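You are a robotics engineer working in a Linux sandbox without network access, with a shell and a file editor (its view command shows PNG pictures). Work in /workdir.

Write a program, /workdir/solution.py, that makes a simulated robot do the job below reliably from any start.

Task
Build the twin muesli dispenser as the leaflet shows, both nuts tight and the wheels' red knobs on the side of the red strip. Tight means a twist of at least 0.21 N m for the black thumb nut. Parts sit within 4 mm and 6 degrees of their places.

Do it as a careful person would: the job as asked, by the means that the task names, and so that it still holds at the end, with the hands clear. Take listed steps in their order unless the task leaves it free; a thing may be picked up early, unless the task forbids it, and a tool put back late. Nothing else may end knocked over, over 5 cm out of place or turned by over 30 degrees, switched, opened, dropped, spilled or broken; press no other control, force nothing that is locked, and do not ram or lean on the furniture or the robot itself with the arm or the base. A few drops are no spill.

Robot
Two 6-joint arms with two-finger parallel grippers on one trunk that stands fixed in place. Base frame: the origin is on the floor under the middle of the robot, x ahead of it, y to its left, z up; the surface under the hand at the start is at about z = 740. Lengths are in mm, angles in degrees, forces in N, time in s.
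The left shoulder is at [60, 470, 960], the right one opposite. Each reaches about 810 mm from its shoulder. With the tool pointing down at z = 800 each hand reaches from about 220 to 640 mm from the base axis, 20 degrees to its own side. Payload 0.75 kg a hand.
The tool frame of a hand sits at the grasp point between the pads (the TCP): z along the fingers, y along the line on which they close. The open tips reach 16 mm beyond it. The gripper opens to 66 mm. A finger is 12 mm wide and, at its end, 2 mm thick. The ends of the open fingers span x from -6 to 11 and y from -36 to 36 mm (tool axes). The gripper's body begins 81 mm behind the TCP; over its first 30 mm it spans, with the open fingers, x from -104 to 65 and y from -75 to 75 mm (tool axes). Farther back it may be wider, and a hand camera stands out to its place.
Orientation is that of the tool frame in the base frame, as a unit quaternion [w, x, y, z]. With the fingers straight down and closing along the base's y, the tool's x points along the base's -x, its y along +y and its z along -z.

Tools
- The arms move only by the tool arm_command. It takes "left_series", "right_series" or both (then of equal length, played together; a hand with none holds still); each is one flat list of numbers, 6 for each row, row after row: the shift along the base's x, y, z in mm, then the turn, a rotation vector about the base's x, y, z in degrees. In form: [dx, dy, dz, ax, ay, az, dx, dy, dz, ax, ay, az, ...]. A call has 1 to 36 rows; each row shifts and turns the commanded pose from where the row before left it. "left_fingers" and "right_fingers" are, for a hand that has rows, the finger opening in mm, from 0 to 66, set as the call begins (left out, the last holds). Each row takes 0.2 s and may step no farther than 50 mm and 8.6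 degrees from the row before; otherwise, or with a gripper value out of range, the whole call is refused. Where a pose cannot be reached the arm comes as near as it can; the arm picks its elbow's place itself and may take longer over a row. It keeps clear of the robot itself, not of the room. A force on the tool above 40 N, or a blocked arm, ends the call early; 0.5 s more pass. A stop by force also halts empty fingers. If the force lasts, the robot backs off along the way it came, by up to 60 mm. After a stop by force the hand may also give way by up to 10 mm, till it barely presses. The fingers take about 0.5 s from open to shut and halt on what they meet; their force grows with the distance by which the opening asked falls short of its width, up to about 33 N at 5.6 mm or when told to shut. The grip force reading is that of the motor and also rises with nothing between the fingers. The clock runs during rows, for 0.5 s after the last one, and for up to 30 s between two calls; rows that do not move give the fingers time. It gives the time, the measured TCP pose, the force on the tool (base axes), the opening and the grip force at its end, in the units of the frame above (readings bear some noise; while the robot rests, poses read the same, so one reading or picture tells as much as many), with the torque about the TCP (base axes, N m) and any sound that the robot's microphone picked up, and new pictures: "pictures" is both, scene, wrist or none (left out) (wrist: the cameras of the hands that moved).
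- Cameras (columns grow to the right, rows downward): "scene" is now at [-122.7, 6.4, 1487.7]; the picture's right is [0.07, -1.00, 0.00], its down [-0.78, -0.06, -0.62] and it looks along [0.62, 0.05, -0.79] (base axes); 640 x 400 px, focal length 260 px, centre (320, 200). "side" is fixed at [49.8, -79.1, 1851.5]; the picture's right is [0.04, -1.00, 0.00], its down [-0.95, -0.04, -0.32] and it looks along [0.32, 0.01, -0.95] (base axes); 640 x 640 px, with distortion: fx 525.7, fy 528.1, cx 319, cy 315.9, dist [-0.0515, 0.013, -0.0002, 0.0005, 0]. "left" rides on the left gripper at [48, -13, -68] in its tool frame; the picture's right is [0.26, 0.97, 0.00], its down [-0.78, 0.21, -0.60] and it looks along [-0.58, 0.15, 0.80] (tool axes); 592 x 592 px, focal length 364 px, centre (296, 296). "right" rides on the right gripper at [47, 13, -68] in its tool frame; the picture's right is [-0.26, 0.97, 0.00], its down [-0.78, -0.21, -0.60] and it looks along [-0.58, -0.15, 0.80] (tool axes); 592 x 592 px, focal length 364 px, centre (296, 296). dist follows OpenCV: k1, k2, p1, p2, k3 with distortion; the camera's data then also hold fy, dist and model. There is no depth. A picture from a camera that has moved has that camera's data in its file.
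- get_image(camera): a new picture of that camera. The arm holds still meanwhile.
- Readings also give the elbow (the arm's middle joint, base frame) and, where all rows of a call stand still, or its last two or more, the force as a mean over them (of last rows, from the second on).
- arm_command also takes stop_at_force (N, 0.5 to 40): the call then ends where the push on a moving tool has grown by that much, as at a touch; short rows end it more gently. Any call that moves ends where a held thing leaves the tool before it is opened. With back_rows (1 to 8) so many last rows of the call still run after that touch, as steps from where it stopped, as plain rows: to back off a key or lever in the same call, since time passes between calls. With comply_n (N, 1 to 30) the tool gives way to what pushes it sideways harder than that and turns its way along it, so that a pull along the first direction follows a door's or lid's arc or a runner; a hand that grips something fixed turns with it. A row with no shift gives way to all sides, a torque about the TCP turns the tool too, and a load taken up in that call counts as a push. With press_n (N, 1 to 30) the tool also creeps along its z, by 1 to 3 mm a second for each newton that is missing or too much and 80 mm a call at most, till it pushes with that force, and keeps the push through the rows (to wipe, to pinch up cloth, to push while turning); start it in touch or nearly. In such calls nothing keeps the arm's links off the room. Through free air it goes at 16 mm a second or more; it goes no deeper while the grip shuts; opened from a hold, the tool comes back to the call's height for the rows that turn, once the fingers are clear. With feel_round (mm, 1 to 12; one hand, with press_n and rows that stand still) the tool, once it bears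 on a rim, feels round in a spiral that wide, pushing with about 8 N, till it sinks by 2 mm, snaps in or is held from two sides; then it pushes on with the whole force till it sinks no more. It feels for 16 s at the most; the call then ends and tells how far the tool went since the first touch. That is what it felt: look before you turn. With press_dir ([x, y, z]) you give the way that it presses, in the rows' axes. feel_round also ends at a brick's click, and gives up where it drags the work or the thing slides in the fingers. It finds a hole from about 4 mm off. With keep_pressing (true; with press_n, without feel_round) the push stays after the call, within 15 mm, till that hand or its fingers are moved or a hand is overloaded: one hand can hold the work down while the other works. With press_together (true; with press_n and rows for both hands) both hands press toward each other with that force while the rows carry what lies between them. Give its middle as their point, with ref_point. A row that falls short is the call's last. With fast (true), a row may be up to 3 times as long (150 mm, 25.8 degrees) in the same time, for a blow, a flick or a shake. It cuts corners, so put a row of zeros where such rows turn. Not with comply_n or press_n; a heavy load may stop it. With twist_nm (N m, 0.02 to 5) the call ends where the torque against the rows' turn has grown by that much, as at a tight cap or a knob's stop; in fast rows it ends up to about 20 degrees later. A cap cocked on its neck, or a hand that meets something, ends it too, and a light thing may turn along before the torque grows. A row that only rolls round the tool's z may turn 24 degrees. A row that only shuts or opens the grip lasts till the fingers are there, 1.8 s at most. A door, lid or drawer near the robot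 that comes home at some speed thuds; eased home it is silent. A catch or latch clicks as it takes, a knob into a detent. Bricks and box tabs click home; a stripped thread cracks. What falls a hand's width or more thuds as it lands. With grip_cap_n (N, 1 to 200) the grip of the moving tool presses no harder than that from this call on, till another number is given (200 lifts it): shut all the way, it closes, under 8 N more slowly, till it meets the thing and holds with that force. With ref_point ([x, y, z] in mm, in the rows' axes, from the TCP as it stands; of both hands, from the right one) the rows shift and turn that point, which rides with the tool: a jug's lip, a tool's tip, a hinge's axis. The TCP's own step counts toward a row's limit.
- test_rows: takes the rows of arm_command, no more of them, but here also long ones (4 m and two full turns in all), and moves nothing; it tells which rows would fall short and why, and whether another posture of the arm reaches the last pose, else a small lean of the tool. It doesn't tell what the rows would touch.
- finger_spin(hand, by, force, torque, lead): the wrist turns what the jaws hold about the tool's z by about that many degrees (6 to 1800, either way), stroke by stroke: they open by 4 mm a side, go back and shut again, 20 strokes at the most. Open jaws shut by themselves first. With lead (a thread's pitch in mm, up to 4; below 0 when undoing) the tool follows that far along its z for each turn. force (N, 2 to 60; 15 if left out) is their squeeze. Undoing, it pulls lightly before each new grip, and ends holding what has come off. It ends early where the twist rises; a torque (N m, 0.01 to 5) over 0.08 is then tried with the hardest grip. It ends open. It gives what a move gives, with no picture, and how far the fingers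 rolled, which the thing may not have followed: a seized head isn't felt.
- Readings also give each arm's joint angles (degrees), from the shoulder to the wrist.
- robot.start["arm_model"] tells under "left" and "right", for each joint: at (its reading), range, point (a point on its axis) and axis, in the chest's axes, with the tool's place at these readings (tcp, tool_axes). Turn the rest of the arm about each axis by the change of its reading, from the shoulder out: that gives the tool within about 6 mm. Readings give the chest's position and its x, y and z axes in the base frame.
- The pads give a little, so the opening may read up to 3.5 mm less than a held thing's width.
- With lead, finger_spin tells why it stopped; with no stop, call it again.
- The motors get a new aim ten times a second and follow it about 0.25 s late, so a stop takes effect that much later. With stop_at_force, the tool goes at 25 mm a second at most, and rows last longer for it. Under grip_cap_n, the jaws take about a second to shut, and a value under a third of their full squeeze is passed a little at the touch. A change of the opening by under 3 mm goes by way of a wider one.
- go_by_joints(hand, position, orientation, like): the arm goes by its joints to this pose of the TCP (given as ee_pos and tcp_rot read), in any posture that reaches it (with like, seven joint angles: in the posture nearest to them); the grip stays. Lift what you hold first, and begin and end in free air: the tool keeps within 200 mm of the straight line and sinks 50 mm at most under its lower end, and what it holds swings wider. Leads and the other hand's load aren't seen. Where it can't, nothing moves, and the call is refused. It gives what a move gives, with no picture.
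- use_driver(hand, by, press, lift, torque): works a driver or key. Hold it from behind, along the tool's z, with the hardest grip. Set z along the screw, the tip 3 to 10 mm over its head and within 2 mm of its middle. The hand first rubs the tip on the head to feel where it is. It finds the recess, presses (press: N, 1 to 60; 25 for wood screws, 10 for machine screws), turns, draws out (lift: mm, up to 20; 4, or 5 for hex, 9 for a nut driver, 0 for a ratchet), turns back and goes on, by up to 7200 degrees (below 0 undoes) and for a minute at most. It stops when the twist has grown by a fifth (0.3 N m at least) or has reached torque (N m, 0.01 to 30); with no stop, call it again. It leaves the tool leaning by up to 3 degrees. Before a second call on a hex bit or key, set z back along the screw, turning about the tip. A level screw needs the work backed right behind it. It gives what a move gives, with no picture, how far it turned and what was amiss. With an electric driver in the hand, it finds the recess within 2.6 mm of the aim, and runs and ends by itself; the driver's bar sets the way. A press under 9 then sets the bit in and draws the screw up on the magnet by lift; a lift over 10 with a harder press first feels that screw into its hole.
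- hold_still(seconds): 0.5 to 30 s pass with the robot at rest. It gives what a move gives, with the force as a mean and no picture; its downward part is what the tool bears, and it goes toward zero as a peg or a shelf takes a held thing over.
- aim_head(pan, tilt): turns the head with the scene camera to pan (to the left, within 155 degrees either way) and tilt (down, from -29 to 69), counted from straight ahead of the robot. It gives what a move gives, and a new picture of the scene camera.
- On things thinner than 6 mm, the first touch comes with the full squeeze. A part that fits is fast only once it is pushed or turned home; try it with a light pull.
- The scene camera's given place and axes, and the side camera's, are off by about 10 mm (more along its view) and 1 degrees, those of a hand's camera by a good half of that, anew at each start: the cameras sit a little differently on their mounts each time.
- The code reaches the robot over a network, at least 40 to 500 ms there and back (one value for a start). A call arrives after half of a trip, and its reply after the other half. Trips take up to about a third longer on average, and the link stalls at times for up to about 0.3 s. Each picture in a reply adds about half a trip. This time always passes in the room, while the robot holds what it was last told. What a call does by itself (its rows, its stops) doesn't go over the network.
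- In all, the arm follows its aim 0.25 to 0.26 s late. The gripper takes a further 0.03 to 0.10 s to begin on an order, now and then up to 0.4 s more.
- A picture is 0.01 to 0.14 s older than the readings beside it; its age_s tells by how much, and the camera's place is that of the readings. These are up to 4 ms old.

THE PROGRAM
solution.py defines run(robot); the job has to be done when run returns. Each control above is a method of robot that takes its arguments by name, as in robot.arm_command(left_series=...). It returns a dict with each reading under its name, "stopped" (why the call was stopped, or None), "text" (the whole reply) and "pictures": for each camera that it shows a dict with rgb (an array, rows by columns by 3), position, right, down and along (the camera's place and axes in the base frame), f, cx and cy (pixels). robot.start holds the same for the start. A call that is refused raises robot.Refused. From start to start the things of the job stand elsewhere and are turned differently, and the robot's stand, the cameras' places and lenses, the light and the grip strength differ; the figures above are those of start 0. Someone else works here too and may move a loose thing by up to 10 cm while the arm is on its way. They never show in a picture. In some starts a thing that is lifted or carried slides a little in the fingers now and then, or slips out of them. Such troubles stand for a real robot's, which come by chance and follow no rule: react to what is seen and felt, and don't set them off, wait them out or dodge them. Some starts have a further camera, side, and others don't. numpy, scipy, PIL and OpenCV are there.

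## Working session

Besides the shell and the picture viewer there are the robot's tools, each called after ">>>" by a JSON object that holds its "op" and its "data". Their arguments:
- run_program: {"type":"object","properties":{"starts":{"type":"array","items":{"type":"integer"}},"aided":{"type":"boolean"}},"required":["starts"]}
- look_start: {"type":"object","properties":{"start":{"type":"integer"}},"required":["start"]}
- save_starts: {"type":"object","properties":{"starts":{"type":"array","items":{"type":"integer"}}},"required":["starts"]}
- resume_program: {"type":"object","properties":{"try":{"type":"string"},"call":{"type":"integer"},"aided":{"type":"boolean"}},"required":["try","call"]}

Start 0 reads:
time: 0.0
left_ee_pos: [343.1, 82.3, 1032.4]
left_tcp_rot: [-0.004, 0.002, 1.0, 0.007]
left_wrist_force: [-0.2, -0.9, 0.7]
left_ft_torque: [0.0, 0.03, 0.0]
left_opening: 66.0
left_finger_force: 0.1
left_joint angles: [53.9, 26.0, 0.0, 58.6, 0.0, 96.4, 53.6]
left_elbow: [168.4, 320.0, 1204.7]
right_ee_pos: [395.4, -345.8, 1072.5]
right_tcp_rot: [-0.006, -0.001, 1.0, -0.002]
right_wrist_force: [0.1, -0.4, 0.1]
right_ft_torque: [0.04, 0.03, -0.02]
right_opening: 66.0
right_finger_force: 0.1
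right_joint angles: [20.3, 0.2, 0.0, 87.4, 0.1, 93.2, 20.2]
right_elbow: [117.1, -450.1, 1260.6]
chest position: [0.0, 0.0, 960.0]
chest axes: [[1.0, 0.0, 0.0], [0.0, 1.0, 0.0], [0.0, 0.0, 1.0]]
head pan, tilt: [4.3, 51.9]
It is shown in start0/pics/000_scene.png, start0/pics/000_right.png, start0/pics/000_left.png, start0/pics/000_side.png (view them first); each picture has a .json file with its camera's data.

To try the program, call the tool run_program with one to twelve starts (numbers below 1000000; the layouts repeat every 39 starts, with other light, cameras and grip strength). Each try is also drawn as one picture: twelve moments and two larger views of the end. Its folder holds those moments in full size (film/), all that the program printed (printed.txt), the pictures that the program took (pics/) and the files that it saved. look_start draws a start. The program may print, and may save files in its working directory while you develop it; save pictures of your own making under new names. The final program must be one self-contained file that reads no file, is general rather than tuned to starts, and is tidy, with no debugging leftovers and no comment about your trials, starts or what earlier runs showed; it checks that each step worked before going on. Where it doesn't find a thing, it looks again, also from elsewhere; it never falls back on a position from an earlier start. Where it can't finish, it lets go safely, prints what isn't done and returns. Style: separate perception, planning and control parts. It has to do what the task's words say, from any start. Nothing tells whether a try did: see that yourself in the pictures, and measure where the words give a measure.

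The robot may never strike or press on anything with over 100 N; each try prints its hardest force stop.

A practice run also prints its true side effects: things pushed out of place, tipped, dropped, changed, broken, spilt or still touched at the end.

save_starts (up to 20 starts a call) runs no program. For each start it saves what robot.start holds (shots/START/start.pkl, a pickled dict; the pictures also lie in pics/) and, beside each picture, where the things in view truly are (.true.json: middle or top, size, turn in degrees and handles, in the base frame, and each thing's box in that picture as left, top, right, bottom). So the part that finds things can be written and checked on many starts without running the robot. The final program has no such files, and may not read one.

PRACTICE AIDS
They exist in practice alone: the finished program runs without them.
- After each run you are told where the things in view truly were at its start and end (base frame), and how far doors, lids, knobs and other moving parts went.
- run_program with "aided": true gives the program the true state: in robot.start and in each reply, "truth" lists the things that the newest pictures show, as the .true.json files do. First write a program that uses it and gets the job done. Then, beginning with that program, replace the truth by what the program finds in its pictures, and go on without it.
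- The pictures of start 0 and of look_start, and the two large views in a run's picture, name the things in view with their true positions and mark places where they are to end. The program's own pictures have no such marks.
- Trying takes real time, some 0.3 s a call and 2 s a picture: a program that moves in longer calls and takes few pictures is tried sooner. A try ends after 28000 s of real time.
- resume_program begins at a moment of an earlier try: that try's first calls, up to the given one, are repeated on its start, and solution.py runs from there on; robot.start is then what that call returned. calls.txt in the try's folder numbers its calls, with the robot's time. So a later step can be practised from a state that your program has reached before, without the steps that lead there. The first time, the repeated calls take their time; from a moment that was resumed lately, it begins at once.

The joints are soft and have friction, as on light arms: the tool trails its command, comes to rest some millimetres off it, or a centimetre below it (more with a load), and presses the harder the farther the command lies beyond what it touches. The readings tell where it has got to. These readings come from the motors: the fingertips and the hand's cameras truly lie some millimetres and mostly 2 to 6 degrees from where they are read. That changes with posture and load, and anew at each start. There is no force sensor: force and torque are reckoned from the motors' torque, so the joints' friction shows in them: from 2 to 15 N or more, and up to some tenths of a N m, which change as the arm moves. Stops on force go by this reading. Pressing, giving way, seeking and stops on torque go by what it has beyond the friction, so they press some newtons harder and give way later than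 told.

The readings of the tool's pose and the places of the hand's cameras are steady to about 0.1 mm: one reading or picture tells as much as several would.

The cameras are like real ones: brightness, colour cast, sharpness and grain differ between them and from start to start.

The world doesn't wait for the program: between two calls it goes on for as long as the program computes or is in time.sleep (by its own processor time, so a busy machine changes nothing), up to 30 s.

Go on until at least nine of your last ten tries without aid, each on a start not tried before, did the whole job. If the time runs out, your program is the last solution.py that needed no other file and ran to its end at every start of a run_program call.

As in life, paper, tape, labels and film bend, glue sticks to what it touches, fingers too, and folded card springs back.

```bash
cd /workdir; ls -laR . | head -50; nproc; free -g; python3 -c "import numpy, scipy, cv2, PIL; print(numpy.__version__, scipy.__version__, cv2.__version__, PIL.__version__)"; python3 --version
```

```text
.:
total 16
drwxr-xr-x  4 agent agent 4096 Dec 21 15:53 .
drwxr-xr-x 22 root  root  4096 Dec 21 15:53 ..
drwxr-xr-x  2 agent agent 4096 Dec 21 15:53 pics
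drwxr-xr-x  3 agent agent 4096 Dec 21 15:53 start0

./pics:
total 8
drwxr-xr-x 2 agent agent 4096 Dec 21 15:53 .
drwxr-xr-x 4 agent agent 4096 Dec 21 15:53 ..

./start0:
total 12
drwxr-xr-x 3 agent agent 4096 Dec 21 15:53 .
drwxr-xr-x 4 agent agent 4096 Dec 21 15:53 ..
drwxr-xr-x 2 agent agent 4096 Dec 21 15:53 pics

./start0/pics:
total 1576
drwxr-xr-x 2 agent agent   4096 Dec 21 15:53 .
drwxr-xr-x 3 agent agent   4096 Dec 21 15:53 ..
-rw-r--r-- 1 agent agent    195 Jan  1  1970 000_left.json
-rw-r--r-- 1 agent agent 420234 Jan  1  1970 000_left.png
-rw-r--r-- 1 agent agent    199 Jan  1  1970 000_right.json
-rw-r--r-- 1 agent agent 384020 Jan  1  1970 000_right.png
-rw-r--r-- 1 agent agent    194 Jan  1  1970 000_scene.json
-rw-r--r-- 1 agent agent 316948 Jan  1  1970 000_scene.png
-rw-r--r-- 1 agent agent    273 Jan  1  1970 000_side.json
-rw-r--r-- 1 agent agent 462014 Jan  1  1970 000_side.png
2
               total        used        free      shared  buff/cache   available
Mem:               3           0           3           0           0           3
Swap:              0           0           0
2.3.5 1.16.1 4.12.0 12.3.0
Python 3.13.15
```

View /workdir/start0/pics/000_scene.png

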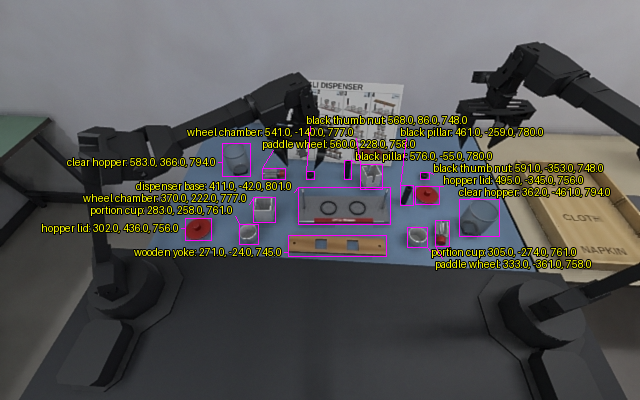

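View /workdir/start0/pics/000_side.png

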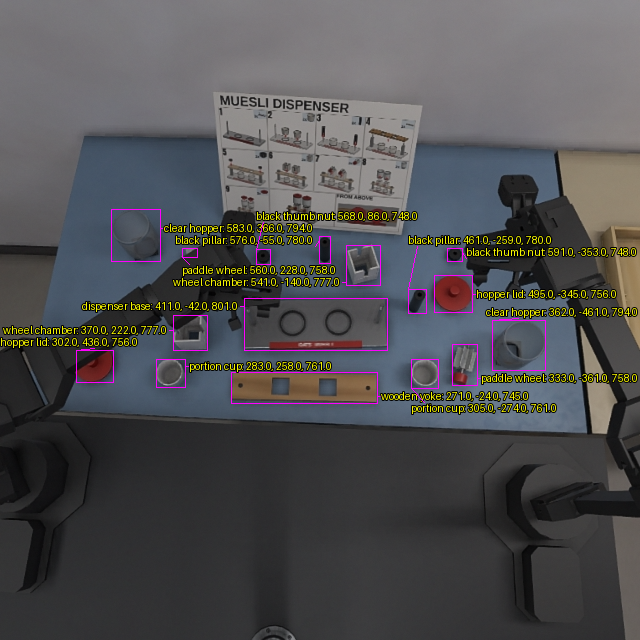

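View /workdir/start0/pics/000_left.png

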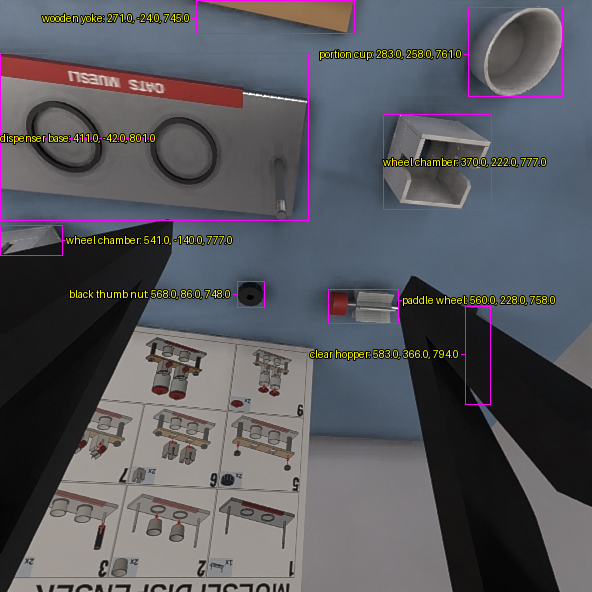

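View /workdir/start0/pics/000_right.png

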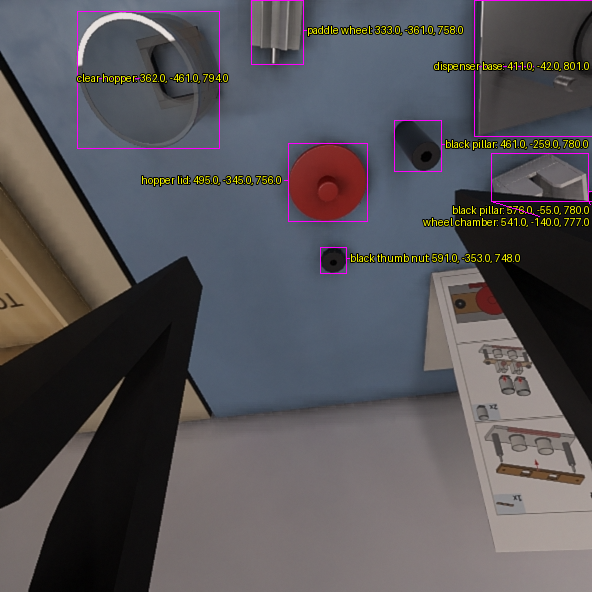

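>>> {"op": "save_starts", "data": {"starts": [0,1,2,3,4,5,6,7,8,9,10,11,12,13,14,15,16,17,18,19]}}

```text
shots/0: start.pkl, pics/000_scene.true.json, pics/000_right.true.json, pics/000_left.true.json, pics/000_side.true.json
shots/1: start.pkl, pics/000_scene.true.json, pics/000_right.true.json, pics/000_left.true.json, pics/000_side.true.json
shots/2: start.pkl, pics/000_scene.true.json, pics/000_right.true.json, pics/000_left.true.json, pics/000_side.true.json
shots/3: start.pkl, pics/000_scene.true.json, pics/000_right.true.json, pics/000_left.true.json, pics/000_side.true.json
shots/4: start.pkl, pics/000_scene.true.json, pics/000_right.true.json, pics/000_left.true.json, pics/000_side.true.json
shots/5: start.pkl, pics/000_scene.true.json, pics/000_right.true.json, pics/000_left.true.json, pics/000_side.true.json
shots/6: start.pkl, pics/000_scene.true.json, pics/000_right.true.json, pics/000_left.true.json, pics/000_side.true.json
shots/7: start.pkl, pics/000_scene.true.json, pics/000_right.true.json, pics/000_left.true.json, pics/000_side.true.json
shots/8: start.pkl, pics/000_scene.true.json, pics/000_right.true.json, pics/000_left.true.json, pics/000_side.true.json
shots/9: start.pkl, pics/000_scene.true.json, pics/000_right.true.json, pics/000_left.true.json, pics/000_side.true.json
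shots/10: start.pkl, pics/000_scene.true.json, pics/000_right.true.json, pics/000_left.true.json, pics/000_side.true.json
shots/11: start.pkl, pics/000_scene.true.json, pics/000_right.true.json, pics/000_left.true.json, pics/000_side.true.json
shots/12: start.pkl, pics/000_scene.true.json, pics/000_right.true.json, pics/000_left.true.json, pics/000_side.true.json
shots/13: start.pkl, pics/000_scene.true.json, pics/000_right.true.json, pics/000_left.true.json, pics/000_side.true.json
shots/14: start.pkl, pics/000_scene.true.json, pics/000_right.true.json, pics/000_left.true.json, pics/000_side.true.json
shots/15: start.pkl, pics/000_scene.true.json, pics/000_right.true.json, pics/000_left.true.json, pics/000_side.true.json
shots/16: start.pkl, pics/000_scene.true.json, pics/000_right.true.json, pics/000_left.true.json, pics/000_side.true.json
shots/17: start.pkl, pics/000_scene.true.json, pics/000_right.true.json, pics/000_left.true.json, pics/000_side.true.json
shots/18: start.pkl, pics/000_scene.true.json, pics/000_right.true.json, pics/000_left.true.json, pics/000_side.true.json
shots/19: start.pkl, pics/000_scene.true.json, pics/000_right.true.json, pics/000_left.true.json, pics/000_side.true.json
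```

>>> {"op": "look_start", "data": {"start": 1}}

```text
time: 0.0
left_ee_pos: [281.1, 63.8, 1080.1]
left_tcp_rot: [-0.004, 0.003, 1.0, 0.006]
left_wrist_force: [-0.7, 0.5, -0.8]
left_ft_torque: [0.0, -0.02, 0.0]
left_opening: 65.8
left_finger_force: 0.0
left_joint angles: [61.4, 23.3, 0.0, 53.7, 0.2, 104.0, 61.1]
left_elbow: [142.1, 313.9, 1212.0]
right_ee_pos: [284.7, -209.7, 1129.4]
right_tcp_rot: [-0.004, 0.0, 1.0, -0.003]
right_wrist_force: [0.6, 0.8, 0.6]
right_ft_torque: [0.01, 0.05, 0.02]
right_opening: 65.9
right_finger_force: 0.0
right_joint angles: [49.1, -1.0, 0.0, 77.9, 0.2, 103.8, 49.1]
right_elbow: [94.1, -428.7, 1261.8]
chest position: [-0.0, 0.1, 959.9]
chest axes: [[1.0, -0.0004, 0.0], [0.0004, 1.0, 0.0], [0.0, 0.0, 1.0]]
head pan, tilt: [2.2, 42.8]
pictures: runs/002_start1/pics/000_scene.png, runs/002_start1/pics/000_right.png, runs/002_start1/pics/000_left.png, runs/002_start1/pics/000_side.png
```

>>> {"op": "save_starts", "data": {"starts": [20,21,22,23,24,25,26,27,28]}}

```text
shots/20: start.pkl, pics/000_scene.true.json, pics/000_right.true.json, pics/000_left.true.json, pics/000_side.true.json
shots/21: start.pkl, pics/000_scene.true.json, pics/000_right.true.json, pics/000_left.true.json, pics/000_side.true.json
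shots/22: start.pkl, pics/000_scene.true.json, pics/000_right.true.json, pics/000_left.true.json, pics/000_side.true.json
shots/23: start.pkl, pics/000_scene.true.json, pics/000_right.true.json, pics/000_left.true.json, pics/000_side.true.json
shots/24: start.pkl, pics/000_scene.true.json, pics/000_right.true.json, pics/000_left.true.json, pics/000_side.true.json
shots/25: start.pkl, pics/000_scene.true.json, pics/000_right.true.json, pics/000_left.true.json, pics/000_side.true.json
shots/26: start.pkl, pics/000_scene.true.json, pics/000_right.true.json, pics/000_left.true.json, pics/000_side.true.json
shots/27: start.pkl, pics/000_scene.true.json, pics/000_right.true.json, pics/000_left.true.json, pics/000_side.true.json
shots/28: start.pkl, pics/000_scene.true.json, pics/000_right.true.json, pics/000_left.true.json, pics/000_side.true.json
```

```bash
cd /workdir; ls shots/0 shots/0/pics; cat shots/0/pics/000_side.true.json; cat shots/0/pics/000_side.json; python3 -c "
import pickle
d=pickle.load(open('shots/0/start.pkl','rb'))
for k,v in d.items():
    if k=='pictures':
        for c,p in v.items(): print(c,{kk:(vv if kk!='rgb' else vv.shape) for kk,vv in p.items()})
    else: print(k,repr(v))
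"
```

```text
shots/0:
pics
start.pkl

shots/0/pics:
000_left.json
000_left.png
000_left.true.json
000_right.json
000_right.png
000_right.true.json
000_scene.json
000_scene.png
000_scene.true.json
000_side.json
000_side.png
000_side.true.json
{"time_s": 0.0, "things": [{"name": "dispenser base", "centre": [411.0, -42.0, 801.0], "size": [310.0, 111.0, 122.0], "yaw": -87.0, "tilt": 0, "foot_top_z": [740.0, 862.0], "box": [244, 298, 387, 350]}, {"name": "wooden yoke", "centre": [271.0, -24.0, 745.0], "size": [306.0, 58.0, 10.0], "yaw": -89.0, "tilt": 0, "foot_top_z": [740.0, 750.0], "box": [231, 372, 377, 403]}, {"name": "portion cup", "centre": [283.0, 258.0, 761.0], "size": [56.0, 55.0, 42.0], "yaw": -58.0, "tilt": 0, "foot_top_z": [740.0, 782.0], "box": [156, 359, 185, 387]}, {"name": "black pillar", "centre": [576.0, -55.0, 780.0], "size": [24.0, 24.0, 80.0], "yaw": 95.0, "tilt": 0, "foot_top_z": [740.0, 820.0], "box": [319, 236, 330, 263]}, {"name": "wheel chamber", "centre": [370.0, 222.0, 777.0], "size": [56.0, 56.0, 74.0], "yaw": -176.0, "tilt": 0, "foot_top_z": [740.0, 814.0], "box": [173, 315, 207, 350]}, {"name": "paddle wheel", "centre": [560.0, 228.0, 758.0], "size": [42.0, 88.0, 36.0], "yaw": 3.0, "tilt": 0, "foot_top_z": [740.0, 776.0], "box": [182, 248, 197, 257]}, {"name": "clear hopper", "centre": [583.0, 366.0, 794.0], "size": [82.0, 82.0, 108.0], "yaw": 18.0, "tilt": 0, "foot_top_z": [740.0, 848.0], "box": [111, 209, 160, 261]}, {"name": "hopper lid", "centre": [302.0, 436.0, 756.0], "size": [84.0, 84.0, 32.0], "yaw": -79.0, "tilt": 0, "foot_top_z": [740.0, 772.0], "box": [76, 350, 113, 382]}, {"name": "portion cup", "centre": [305.0, -274.0, 761.0], "size": [56.0, 55.0, 42.0], "yaw": -65.0, "tilt": 0, "foot_top_z": [740.0, 782.0], "box": [411, 359, 438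, 388]}, {"name": "black pillar", "centre": [461.0, -259.0, 780.0], "size": [24.0, 24.0, 80.0], "yaw": 14.0, "tilt": 0, "foot_top_z": [740.0, 820.0], "box": [408, 289, 426, 313]}, {"name": "wheel chamber", "centre": [541.0, -140.0, 777.0], "size": [56.0, 56.0, 74.0], "yaw": -73.0, "tilt": 0, "foot_top_z": [740.0, 814.0], "box": [346, 245, 380, 285]}, {"name": "paddle wheel", "centre": [333.0, -361.0, 758.0], "size": [42.0, 88.0, 36.0], "yaw": -107.0, "tilt": 0, "foot_top_z": [740.0, 776.0], "box": [452, 344, 477, 385]}, {"name": "clear hopper", "centre": [362.0, -461.0, 794.0], "size": [82.0, 82.0, 108.0], "yaw": -92.0, "tilt": 0, "foot_top_z": [740.0, 848.0], "box": [492, 320, 545, 370]}, {"name": "hopper lid", "centre": [495.0, -345.0, 756.0], "size": [84.0, 84.0, 32.0], "yaw": -170.0, "tilt": 0, "foot_top_z": [740.0, 772.0], "box": [434, 275, 472, 312]}, {"name": "black thumb nut", "centre": [568.0, 86.0, 748.0], "size": [30.0, 30.0, 17.0], "yaw": 131.0, "tilt": 0, "foot_top_z": [740.0, 757.0], "box": [256, 249, 270, 264]}, {"name": "black thumb nut", "centre": [591.0, -353.0, 748.0], "size": [30.0, 30.0, 17.0], "yaw": 163.0, "tilt": 0, "foot_top_z": [740.0, 757.0], "box": [447, 248, 462, 261]}]}{"position": [49.8, -79.1, 1851.5], "right": [0.0417, -0.9991, 0.0], "down": [-0.9458, -0.0395, -0.3224], "along": [0.3221, 0.0135, -0.9466], "f": 525.7, "cx": 319.0, "cy": 315.9, "fy": 528.1, "dist": [-0.0515, 0.013, -0.0002, 0.0005, 0], "model": "radial", "age_s": 0.077}stopped None
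text 'time: 0.0\nleft_ee_pos: [343.1, 82.3, 1032.4]\nleft_tcp_rot: [-0.004, 0.002, 1.0, 0.007]\nleft_wrist_force: [-0.2, -0.9, 0.7]\nleft_ft_torque: [0.0, 0.03, 0.0]\nleft_opening: 66.0\nleft_finger_force: 0.1\nleft_joint angles: [53.9, 26.0, 0.0, 58.6, 0.0, 96.4, 53.6]\nleft_elbow: [168.4, 320.0, 1204.7]\nright_ee_pos: [395.4, -345.8, 1072.5]\nright_tcp_rot: [-0.006, -0.001, 1.0, -0.002]\nright_wrist_force: [0.1, -0.4, 0.1]\nright_ft_torque: [0.04, 0.03, -0.02]\nright_opening: 66.0\nright_finger_force: 0.1\nright_joint angles: [20.3, 0.2, 0.0, 87.4, 0.1, 93.2, 20.2]\nright_elbow: [117.1, -450.1, 1260.6]\nchest position: [0.0, 0.0, 960.0]\nchest axes: [[1.0, 0.0, 0.0], [0.0, 1.0, 0.0], [0.0, 0.0, 1.0]]\nhead pan, tilt: [4.3, 51.9]'
time 0.0
left_ee_pos [343.1, 82.3, 1032.4]
left_tcp_rot [-0.004, 0.002, 1.0, 0.007]
left_wrist_force [-0.2, -0.9, 0.7]
left_ft_torque [0.0, 0.03, 0.0]
left_opening 66.0
left_finger_force 0.1
left_joint angles [53.9, 26.0, 0.0, 58.6, 0.0, 96.4, 53.6]
left_elbow [168.4, 320.0, 1204.7]
right_ee_pos [395.4, -345.8, 1072.5]
right_tcp_rot [-0.006, -0.001, 1.0, -0.002]
right_wrist_force [0.1, -0.4, 0.1]
right_ft_torque [0.04, 0.03, -0.02]
right_opening 66.0
right_finger_force 0.1
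right_joint angles [20.3, 0.2, 0.0, 87.4, 0.1, 93.2, 20.2]
right_elbow [117.1, -450.1, 1260.6]
chest position [0.0, 0.0, 960.0]
chest axes [[1.0, 0.0, 0.0], [0.0, 1.0, 0.0], [0.0, 0.0, 1.0]]
head pan, tilt [4.3, 51.9]
scene {'position': array([-122.7,    6.4, 1487.7]), 'right': array([ 0.075 , -0.9972,  0.    ]), 'down': array([-0.7849, -0.0591, -0.6168]), 'along': array([ 0.6151,  0.0463, -0.7871]), 'f': 259.8, 'cx': 320.0, 'cy': 200.0, 'age_s': 0.048, 'rgb': (400, 640, 3)}
right {'position': array([ 348. , -333.1, 1141.7]), 'right': array([ 0.2539,  0.9672, -0.0073]), 'down': array([ 0.7845, -0.2015,  0.5865]), 'along': array([ 0.5657, -0.1546, -0.8099]), 'f': 363.7, 'cx': 296.0, 'cy': 296.0, 'age_s': 0.035, 'rgb': (592, 592, 3)}
left {'position': array([ 295.8,   68.8, 1100.2]), 'right': array([-0.2524,  0.9675,  0.0159]), 'down': array([0.7826, 0.1945, 0.5912]), 'along': array([ 0.5689,  0.1618, -0.8064]), 'f': 363.7, 'cx': 296.0, 'cy': 296.0, 'age_s': 0.032, 'rgb': (592, 592, 3)}
side {'position': array([  49.8,  -79.1, 1851.5]), 'right': array([ 0.0417, -0.9991,  0.    ]), 'down': array([-0.9458, -0.0395, -0.3224]), 'along': array([ 0.3221,  0.0135, -0.9466]), 'f': 525.7, 'cx': 319.0, 'cy': 315.9, 'fy': 528.1, 'dist': array([-0.0515,  0.013 , -0.0002,  0.0005,  0.    ]), 'model': 'radial', 'age_s': 0.077, 'rgb': (640, 640, 3)}
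arm_model {'left': {'at': [53.88, 25.96, 0.0, 58.58, 0.01, 96.43, 53.61], 'range': [[-175.0, 175.0], [-104.0, 70.0], [0.0, 0.0], [2.0, 178.0], [-175.0, 175.0], [-105.0, 126.0], [-175.0, 175.0]], 'point': [[60.0, 470.0, -48.0], [60.0, 470.0, 0.0], [60.0, 470.0, 0.0], [169.0, 320.7, 243.7], [286.3, 159.9, 262.7], [345.0, 79.4, 272.2], [344.0, 80.9, 167.5]], 'axis': [[0.0, 0.0, -1.0], [0.8078, 0.5895, 0.0], [0.0, 0.0, 0.0], [0.8078, 0.5895, 0.0], [-0.5868, 0.8041, -0.0951], [0.8078, 0.5895, -0.0002], [0.0103, -0.0136, 0.9999]], 'slides': [False, False, False, False, False, False, False], 'tcp': [343.1, 82.2, 72.5], 'tool_axes': [[-0.9999, 0.0038, 0.0095], [0.004, 0.9999, 0.0136], [-0.0095, 0.0136, -0.9999]]}, 'right': {'at': [20.28, 0.18, 0.0, 87.45, 0.08, 93.18, 20.16], 'range': [[-175.0, 175.0], [-104.0, 70.0], [0.0, 0.0], [2.0, 178.0], [-175.0, 175.0], [-105.0, 126.0], [-175.0, 175.0]], 'point': [[60.0, -470.0, -48.0], [60.0, -470.0, 0.0], [60.0, -470.0, 0.0], [116.7, -449.0, 299.8], [304.2, -379.7, 308.1], [397.9, -345.1, 312.2], [396.5, -345.5, 207.5]], 'axis': [[0.0, 0.0, 1.0], [-0.3467, 0.938, 0.0], [0.0, 0.0, 0.0], [-0.3467, 0.938, 0.0], [0.9372, 0.3464, 0.0414], [-0.3467, 0.938, 0.0013], [-0.0137, -0.0037, -0.9999]], 'slides': [False, False, False, False, False, False, False], 'tcp': [395.2, -345.8, 112.5], 'tool_axes': [[-0.9999, -0.0015, 0.0129], [-0.0015, 1.0, -0.0036], [-0.0129, -0.0037, -0.9999]]}}
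```

```bash
cd /workdir; mkdir -p tmp; python3 -c "
import cv2,numpy as np
ims=[cv2.imread(f'shots/{i}/pics/000_side.png')[60:460,:] for i in range(1,7)]
cv2.imwrite('tmp/a.png',np.vstack([np.hstack(ims[0:2]),np.hstack(ims[2:4]),np.hstack(ims[4:6])]))
im=cv2.imread('shots/0/pics/000_side.png')[80:250,200:440]
cv2.imwrite('tmp/b.png',cv2.resize(im,None,fx=5,fy=5,interpolation=cv2.INTER_CUBIC))
"
```

```text
(no output)
```

View /workdir/tmp/a.png

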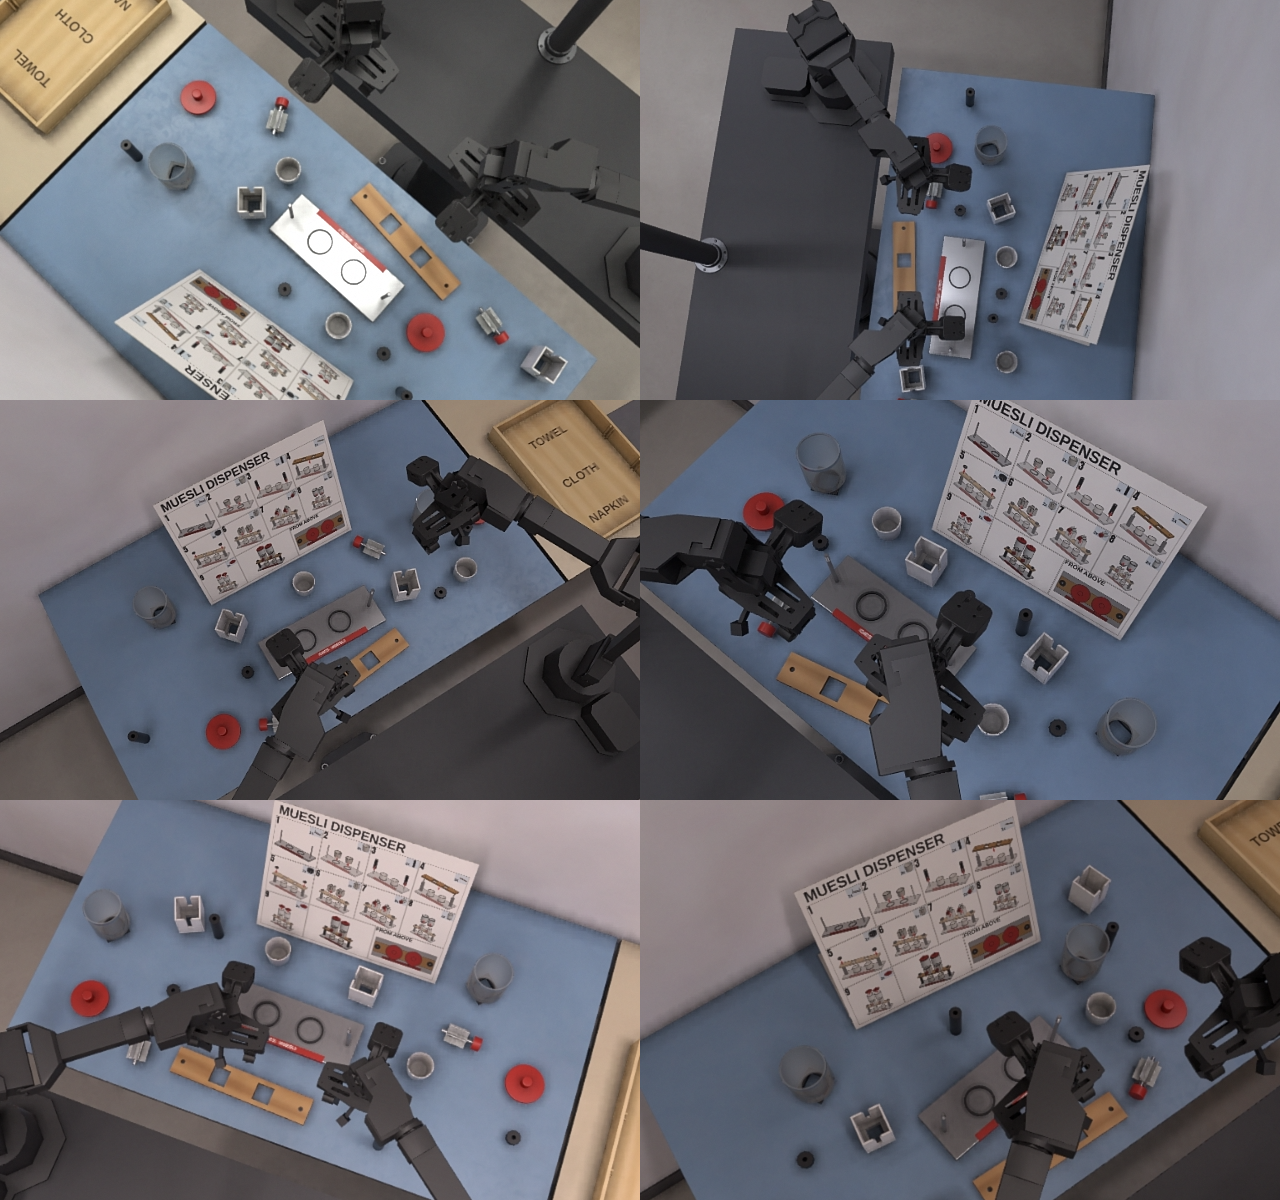

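View /workdir/tmp/b.png

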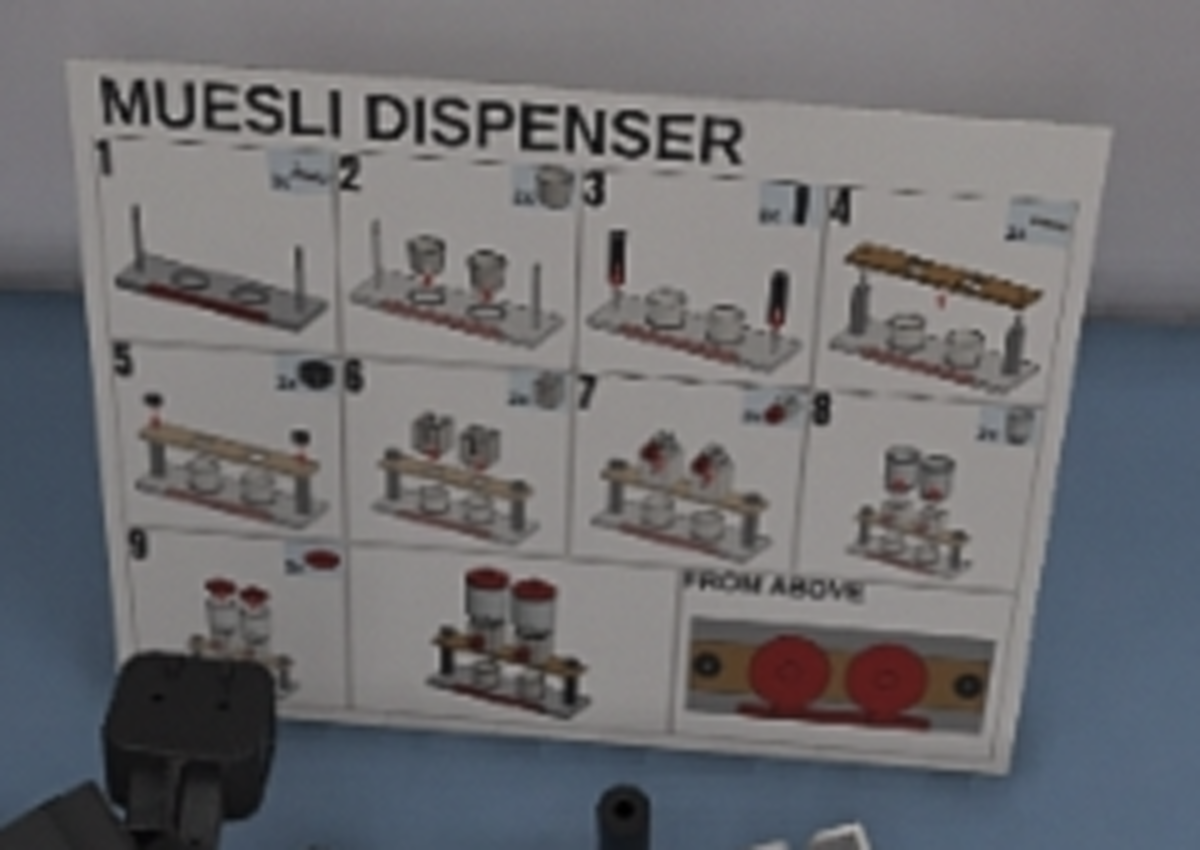

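```bash
cd /workdir; cat > tmp/stats.py <<'E'
import json,pickle,numpy as np,glob
from collections import defaultdict
D=defaultdict(list)
for s in range(29):
    d=pickle.load(open(f'shots/{s}/start.pkl','rb'))
    th={}
    for f in glob.glob(f'shots/{s}/pics/*.true.json'):
        for t in json.load(open(f))['things']:
            th[(t['name'],tuple(t['centre']))]=t
    print(s,len(th),list(d['pictures']),d['left_ee_pos'],d['right_ee_pos'],d['head pan, tilt'],d['pictures']['scene']['position'],d['pictures']['scene']['f'],d['pictures']['left']['f'])
    for t in th.values(): D[t['name']].append((s,*t['centre'],t['yaw'],*t['size'],t['tilt'],*t['foot_top_z']))
np.set_printoptions(linewidth=200,suppress=True)
for k,v in D.items():
    v=np.array(v); print(k,len(v)); print(' min',v.min(0)); print(' max',v.max(0))
for k in ['dispenser base','wooden yoke']:
    print(np.array(D[k])[:,:5].tolist())
pickle.dump(dict(D),open('tmp/D.pkl','wb'))
E
python3 tmp/stats.py; python3 -c "import matplotlib" ; pip list 2>/dev/null
```

```text
0 16 ['scene', 'right', 'left', 'side'] [343.1, 82.3, 1032.4] [395.4, -345.8, 1072.5] [4.3, 51.9] [-122.7    6.4 1487.7] 259.8 363.7
1 16 ['scene', 'right', 'left', 'side'] [281.1, 63.8, 1080.1] [284.7, -209.7, 1129.4] [2.2, 42.8] [-112.9    3.7 1502. ] 245.8 363.7
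2 16 ['scene', 'right', 'left', 'side'] [308.0, 174.3, 1092.7] [330.3, -121.7, 1010.3] [4.5, 59.2] [-132.     5.8 1477.5] 268.6 363.7
3 16 ['scene', 'right', 'left', 'side'] [279.2, 73.4, 1054.6] [429.1, -306.1, 1042.9] [-2.4, 57.3] [-129.2   -3.3 1480.1] 249.5 363.7
4 16 ['scene', 'right', 'left', 'side'] [281.6, 63.3, 1061.4] [296.4, -192.6, 1099.2] [-15.2, 57.6] [-132.3  -20.2 1479.7] 255.9 363.7
5 16 ['scene', 'right', 'left', 'side'] [338.4, 97.7, 1009.9] [320.6, -147.9, 1011.0] [5.6, 41.9] [-112.5    9.3 1503.4] 296.9 363.7
6 16 ['scene', 'right', 'left', 'side'] [341.0, 89.6, 1010.2] [261.4, -123.5, 1098.2] [11.7, 53.2] [-125.7   17.  1485.9] 302.9 363.7
7 16 ['scene', 'right', 'left', 'side'] [270.7, 102.4, 1082.3] [308.3, -171.3, 1078.4] [-5.3, 43.3] [-113.8   -8.6 1501.1] 257.9 363.7
8 16 ['scene', 'right', 'left', 'side'] [328.8, 127.7, 1010.5] [373.5, -185.1, 1011.1] [1.6, 44.2] [-114.2    2.6 1499.7] 259.8 363.7
9 16 ['scene', 'right', 'left', 'side'] [267.9, 108.6, 1088.0] [367.2, -198.4, 1042.3] [-0.9, 51.2] [-1.2180e+02 -1.3000e+00  1.4887e+03] 284.1 363.7
10 16 ['scene', 'right', 'left', 'side'] [345.1, 71.5, 1010.1] [296.5, -192.5, 1105.1] [-16.2, 54.1] [-128.4  -22.8 1484.6] 301.4 363.7
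11 16 ['scene', 'right', 'left', 'side'] [268.1, 108.2, 1072.3] [321.9, -144.3, 1032.9] [10.5, 57.4] [-130.6   14.2 1480. ] 322.1 363.7
12 16 ['scene', 'right', 'left', 'side'] [271.0, 101.6, 1084.2] [364.7, -203.1, 1039.4] [1.1, 44.7] [-114.7    1.7 1498.8] 279.4 363.7
13 16 ['scene', 'right', 'left', 'side'] [275.8, 85.9, 1082.9] [343.2, -284.4, 1044.7] [-10.3, 61.5] [-136.1  -12.9 1474.5] 248.3 363.7
14 16 ['scene', 'right', 'left', 'side'] [322.6, 143.6, 1011.9] [358.6, -213.1, 1061.7] [-6.5, 46.4] [-117.   -10.3 1496.1] 275.7 363.7
15 16 ['scene', 'right', 'left', 'side'] [320.9, 147.1, 1062.7] [266.4, -111.4, 1075.3] [-7.2, 62.3] [-136.5   -8.8 1473.6] 242.1 363.7
16 16 ['scene', 'right', 'left', 'side'] [351.9, 15.0, 1008.8] [366.4, -312.7, 1094.9] [-0.5, 45.8] [-1.1580e+02 -8.0000e-01  1.4971e+03] 248.1 363.7
17 16 ['scene', 'right', 'left', 'side'] [326.7, 133.3, 1010.5] [270.9, -100.0, 1061.5] [6.3, 58.4] [-131.1    8.4 1478.6] 282.4 363.7
18 16 ['scene', 'right', 'left', 'side'] [316.4, 157.7, 1069.5] [320.9, -147.2, 1012.3] [9.5, 54.1] [-126.3   13.5 1484.5] 246.9 363.7
19 16 ['scene', 'right', 'left', 'side'] [341.2, 87.7, 1010.0] [373.1, -252.3, 1074.1] [6.5, 54.1] [-125.6    9.3 1484.6] 265.4 363.7
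20 16 ['scene', 'right', 'left', 'side'] [307.8, 174.5, 1117.8] [371.8, -190.1, 1011.0] [-1.8, 57.4] [-129.3   -2.3 1480. ] 295.4 363.7
21 16 ['scene', 'right', 'left', 'side'] [413.9, 301.8, 1040.3] [395.6, -469.5, 1035.3] [1.6, 62.9] [-136.8    1.9 1472.8] 294.6 363.7
22 16 ['scene', 'right', 'left', 'side'] [322.9, 142.0, 1055.3] [336.0, -104.9, 1010.2] [1.3, 53.3] [-124.2    1.9 1485.8] 316.6 363.7
23 16 ['scene', 'right', 'left', 'side'] [343.8, 76.5, 1009.6] [314.8, -160.3, 1091.2] [-0.3, 56.4] [-1.2800e+02 -3.0000e-01  1.4814e+03] 315.9 363.7
24 16 ['scene', 'right', 'left', 'side'] [319.1, 152.2, 1054.3] [324.1, -137.6, 1051.7] [-1.4, 46.8] [-116.9   -2.2 1495.5] 267.7 363.7
25 16 ['scene', 'right', 'left', 'side'] [323.6, 141.7, 1046.2] [275.7, -84.5, 1061.4] [5.7, 48.2] [-118.8    8.8 1493.3] 289.1 363.7
26 16 ['scene', 'right', 'left', 'side'] [334.4, 111.9, 1010.3] [318.9, -150.3, 1047.3] [11.8, 44.2] [-116.2   19.1 1499.6] 266.1 363.7
27 16 ['scene', 'right', 'left', 'side'] [338.3, 100.6, 1009.7] [321.4, -145.9, 1056.4] [-1.3, 47.0] [-117.    -2.  1495.2] 320.5 363.7
28 16 ['scene', 'right', 'left', 'side'] [320.6, 148.1, 1011.4] [273.3, -92.9, 1085.5] [-2.9, 59.9] [-132.7   -3.7 1476.6] 272.3 363.7
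dispenser base 29
 min [  0. 376. -77. 801. -97. 310. 111. 122.   0. 740. 862.]
 max [ 28. 563. 138. 801. 120. 310. 111. 122.   0. 740. 862.]
wooden yoke 29
 min [   0.  221. -135.  745.  -98.  306.   58.   10.    0.  740.  750.]
 max [ 28. 595. 141. 745. 103. 306.  58.  10.   0. 740. 750.]
portion cup 58
 min [   0.  283. -492.  761. -172.   56.   55.   42.    0.  740.  782.]
 max [ 28. 665. 571. 761. 175.  56.  55.  42.   0. 740. 782.]
black pillar 58
 min [   0.  283. -556.  780. -177.   24.   24.   80.    0.  740.  820.]
 max [ 28. 688. 498. 780. 178.  24.  24.  80.   0. 740. 820.]
wheel chamber 58
 min [   0.  289. -538.  777. -176.   56.   56.   74.    0.  740.  814.]
 max [ 28. 709. 511. 777. 178.  56.  56.  74.   0. 740. 814.]
paddle wheel 58
 min [   0.  219. -493.  758. -172.   42.   88.   36.    0.  740.  776.]
 max [ 28. 654. 445. 758. 178.  42.  88.  36.   0. 740. 776.]
clear hopper 58
 min [   0.  362. -552.  794. -175.   82.   82.  108.    0.  740.  848.]
 max [ 28. 718. 510. 794. 176.  82.  82. 108.   0. 740. 848.]
hopper lid 58
 min [   0.  274. -585.  756. -179.   84.   84.   32.    0.  740.  772.]
 max [ 28. 708. 573. 756. 178.  84.  84.  32.   0. 740. 772.]
black thumb nut 58
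 min [   0.  265. -483.  748. -179.   30.   30.   17.    0.  740.  757.]
 max [ 28. 715. 535. 748. 176.  30.  30.  17.   0. 740. 757.]
[[0.0, 411.0, -42.0, 801.0, -87.0], [1.0, 468.0, -55.0, 801.0, -90.0], [2.0, 419.0, -29.0, 801.0, -91.0], [3.0, 464.0, -55.0, 801.0, -92.0], [4.0, 436.0, 26.0, 801.0, -89.0], [5.0, 497.0, 57.0, 801.0, -91.0], [6.0, 474.0, 55.0, 801.0, -83.0], [7.0, 466.0, -33.0, 801.0, -84.0], [8.0, 486.0, -59.0, 801.0, -91.0], [9.0, 482.0, 30.0, 801.0, -90.0], [10.0, 519.0, -77.0, 801.0, 120.0], [11.0, 563.0, 50.0, 801.0, 92.0], [12.0, 479.0, 47.0, 801.0, -90.0], [13.0, 462.0, -53.0, 801.0, 93.0], [14.0, 523.0, -15.0, 801.0, 88.0], [15.0, 481.0, 36.0, 801.0, -89.0], [16.0, 459.0, -32.0, 801.0, -90.0], [17.0, 475.0, 30.0, 801.0, -93.0], [18.0, 509.0, 138.0, 801.0, -88.0], [19.0, 469.0, -33.0, 801.0, -89.0], [20.0, 470.0, 25.0, 801.0, -90.0], [21.0, 376.0, 105.0, 801.0, -97.0], [22.0, 417.0, -35.0, 801.0, -88.0], [23.0, 421.0, -72.0, 801.0, -83.0], [24.0, 469.0, 55.0, 801.0, 62.0], [25.0, 477.0, 114.0, 801.0, -94.0], [26.0, 466.0, 56.0, 801.0, -87.0], [27.0, 483.0, 21.0, 801.0, -89.0], [28.0, 432.0, -7.0, 801.0, -90.0]]
[[0.0, 271.0, -24.0, 745.0, -89.0], [1.0, 337.0, 34.0, 745.0, -97.0], [2.0, 276.0, 1.0, 745.0, -82.0], [3.0, 336.0, -66.0, 745.0, -85.0], [4.0, 285.0, -21.0, 745.0, 103.0], [5.0, 336.0, 103.0, 745.0, -92.0], [6.0, 323.0, 46.0, 745.0, -91.0], [7.0, 320.0, -135.0, 745.0, 86.0], [8.0, 327.0, -26.0, 745.0, -93.0], [9.0, 307.0, 43.0, 745.0, -89.0], [10.0, 348.0, -70.0, 745.0, -90.0], [11.0, 326.0, 39.0, 745.0, -87.0], [12.0, 595.0, 85.0, 745.0, -91.0], [13.0, 345.0, -75.0, 745.0, -92.0], [14.0, 388.0, -115.0, 745.0, -97.0], [15.0, 326.0, -13.0, 745.0, -98.0], [16.0, 321.0, 37.0, 745.0, -83.0], [17.0, 358.0, 113.0, 745.0, -91.0], [18.0, 367.0, 101.0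, 745.0, -86.0], [19.0, 356.0, -47.0, 745.0, -93.0], [20.0, 315.0, 14.0, 745.0, -88.0], [21.0, 221.0, 98.0, 745.0, -93.0], [22.0, 302.0, -32.0, 745.0, -92.0], [23.0, 282.0, 26.0, 745.0, -96.0], [24.0, 270.0, 27.0, 745.0, -95.0], [25.0, 311.0, 141.0, 745.0, -97.0], [26.0, 323.0, 86.0, 745.0, -93.0], [27.0, 354.0, 43.0, 745.0, -93.0], [28.0, 284.0, -40.0, 745.0, -79.0]]Traceback (most recent call last):
  File "<string>", line 1, in <module>
    import matplotlib
ModuleNotFoundError: No module named 'matplotlib'
```

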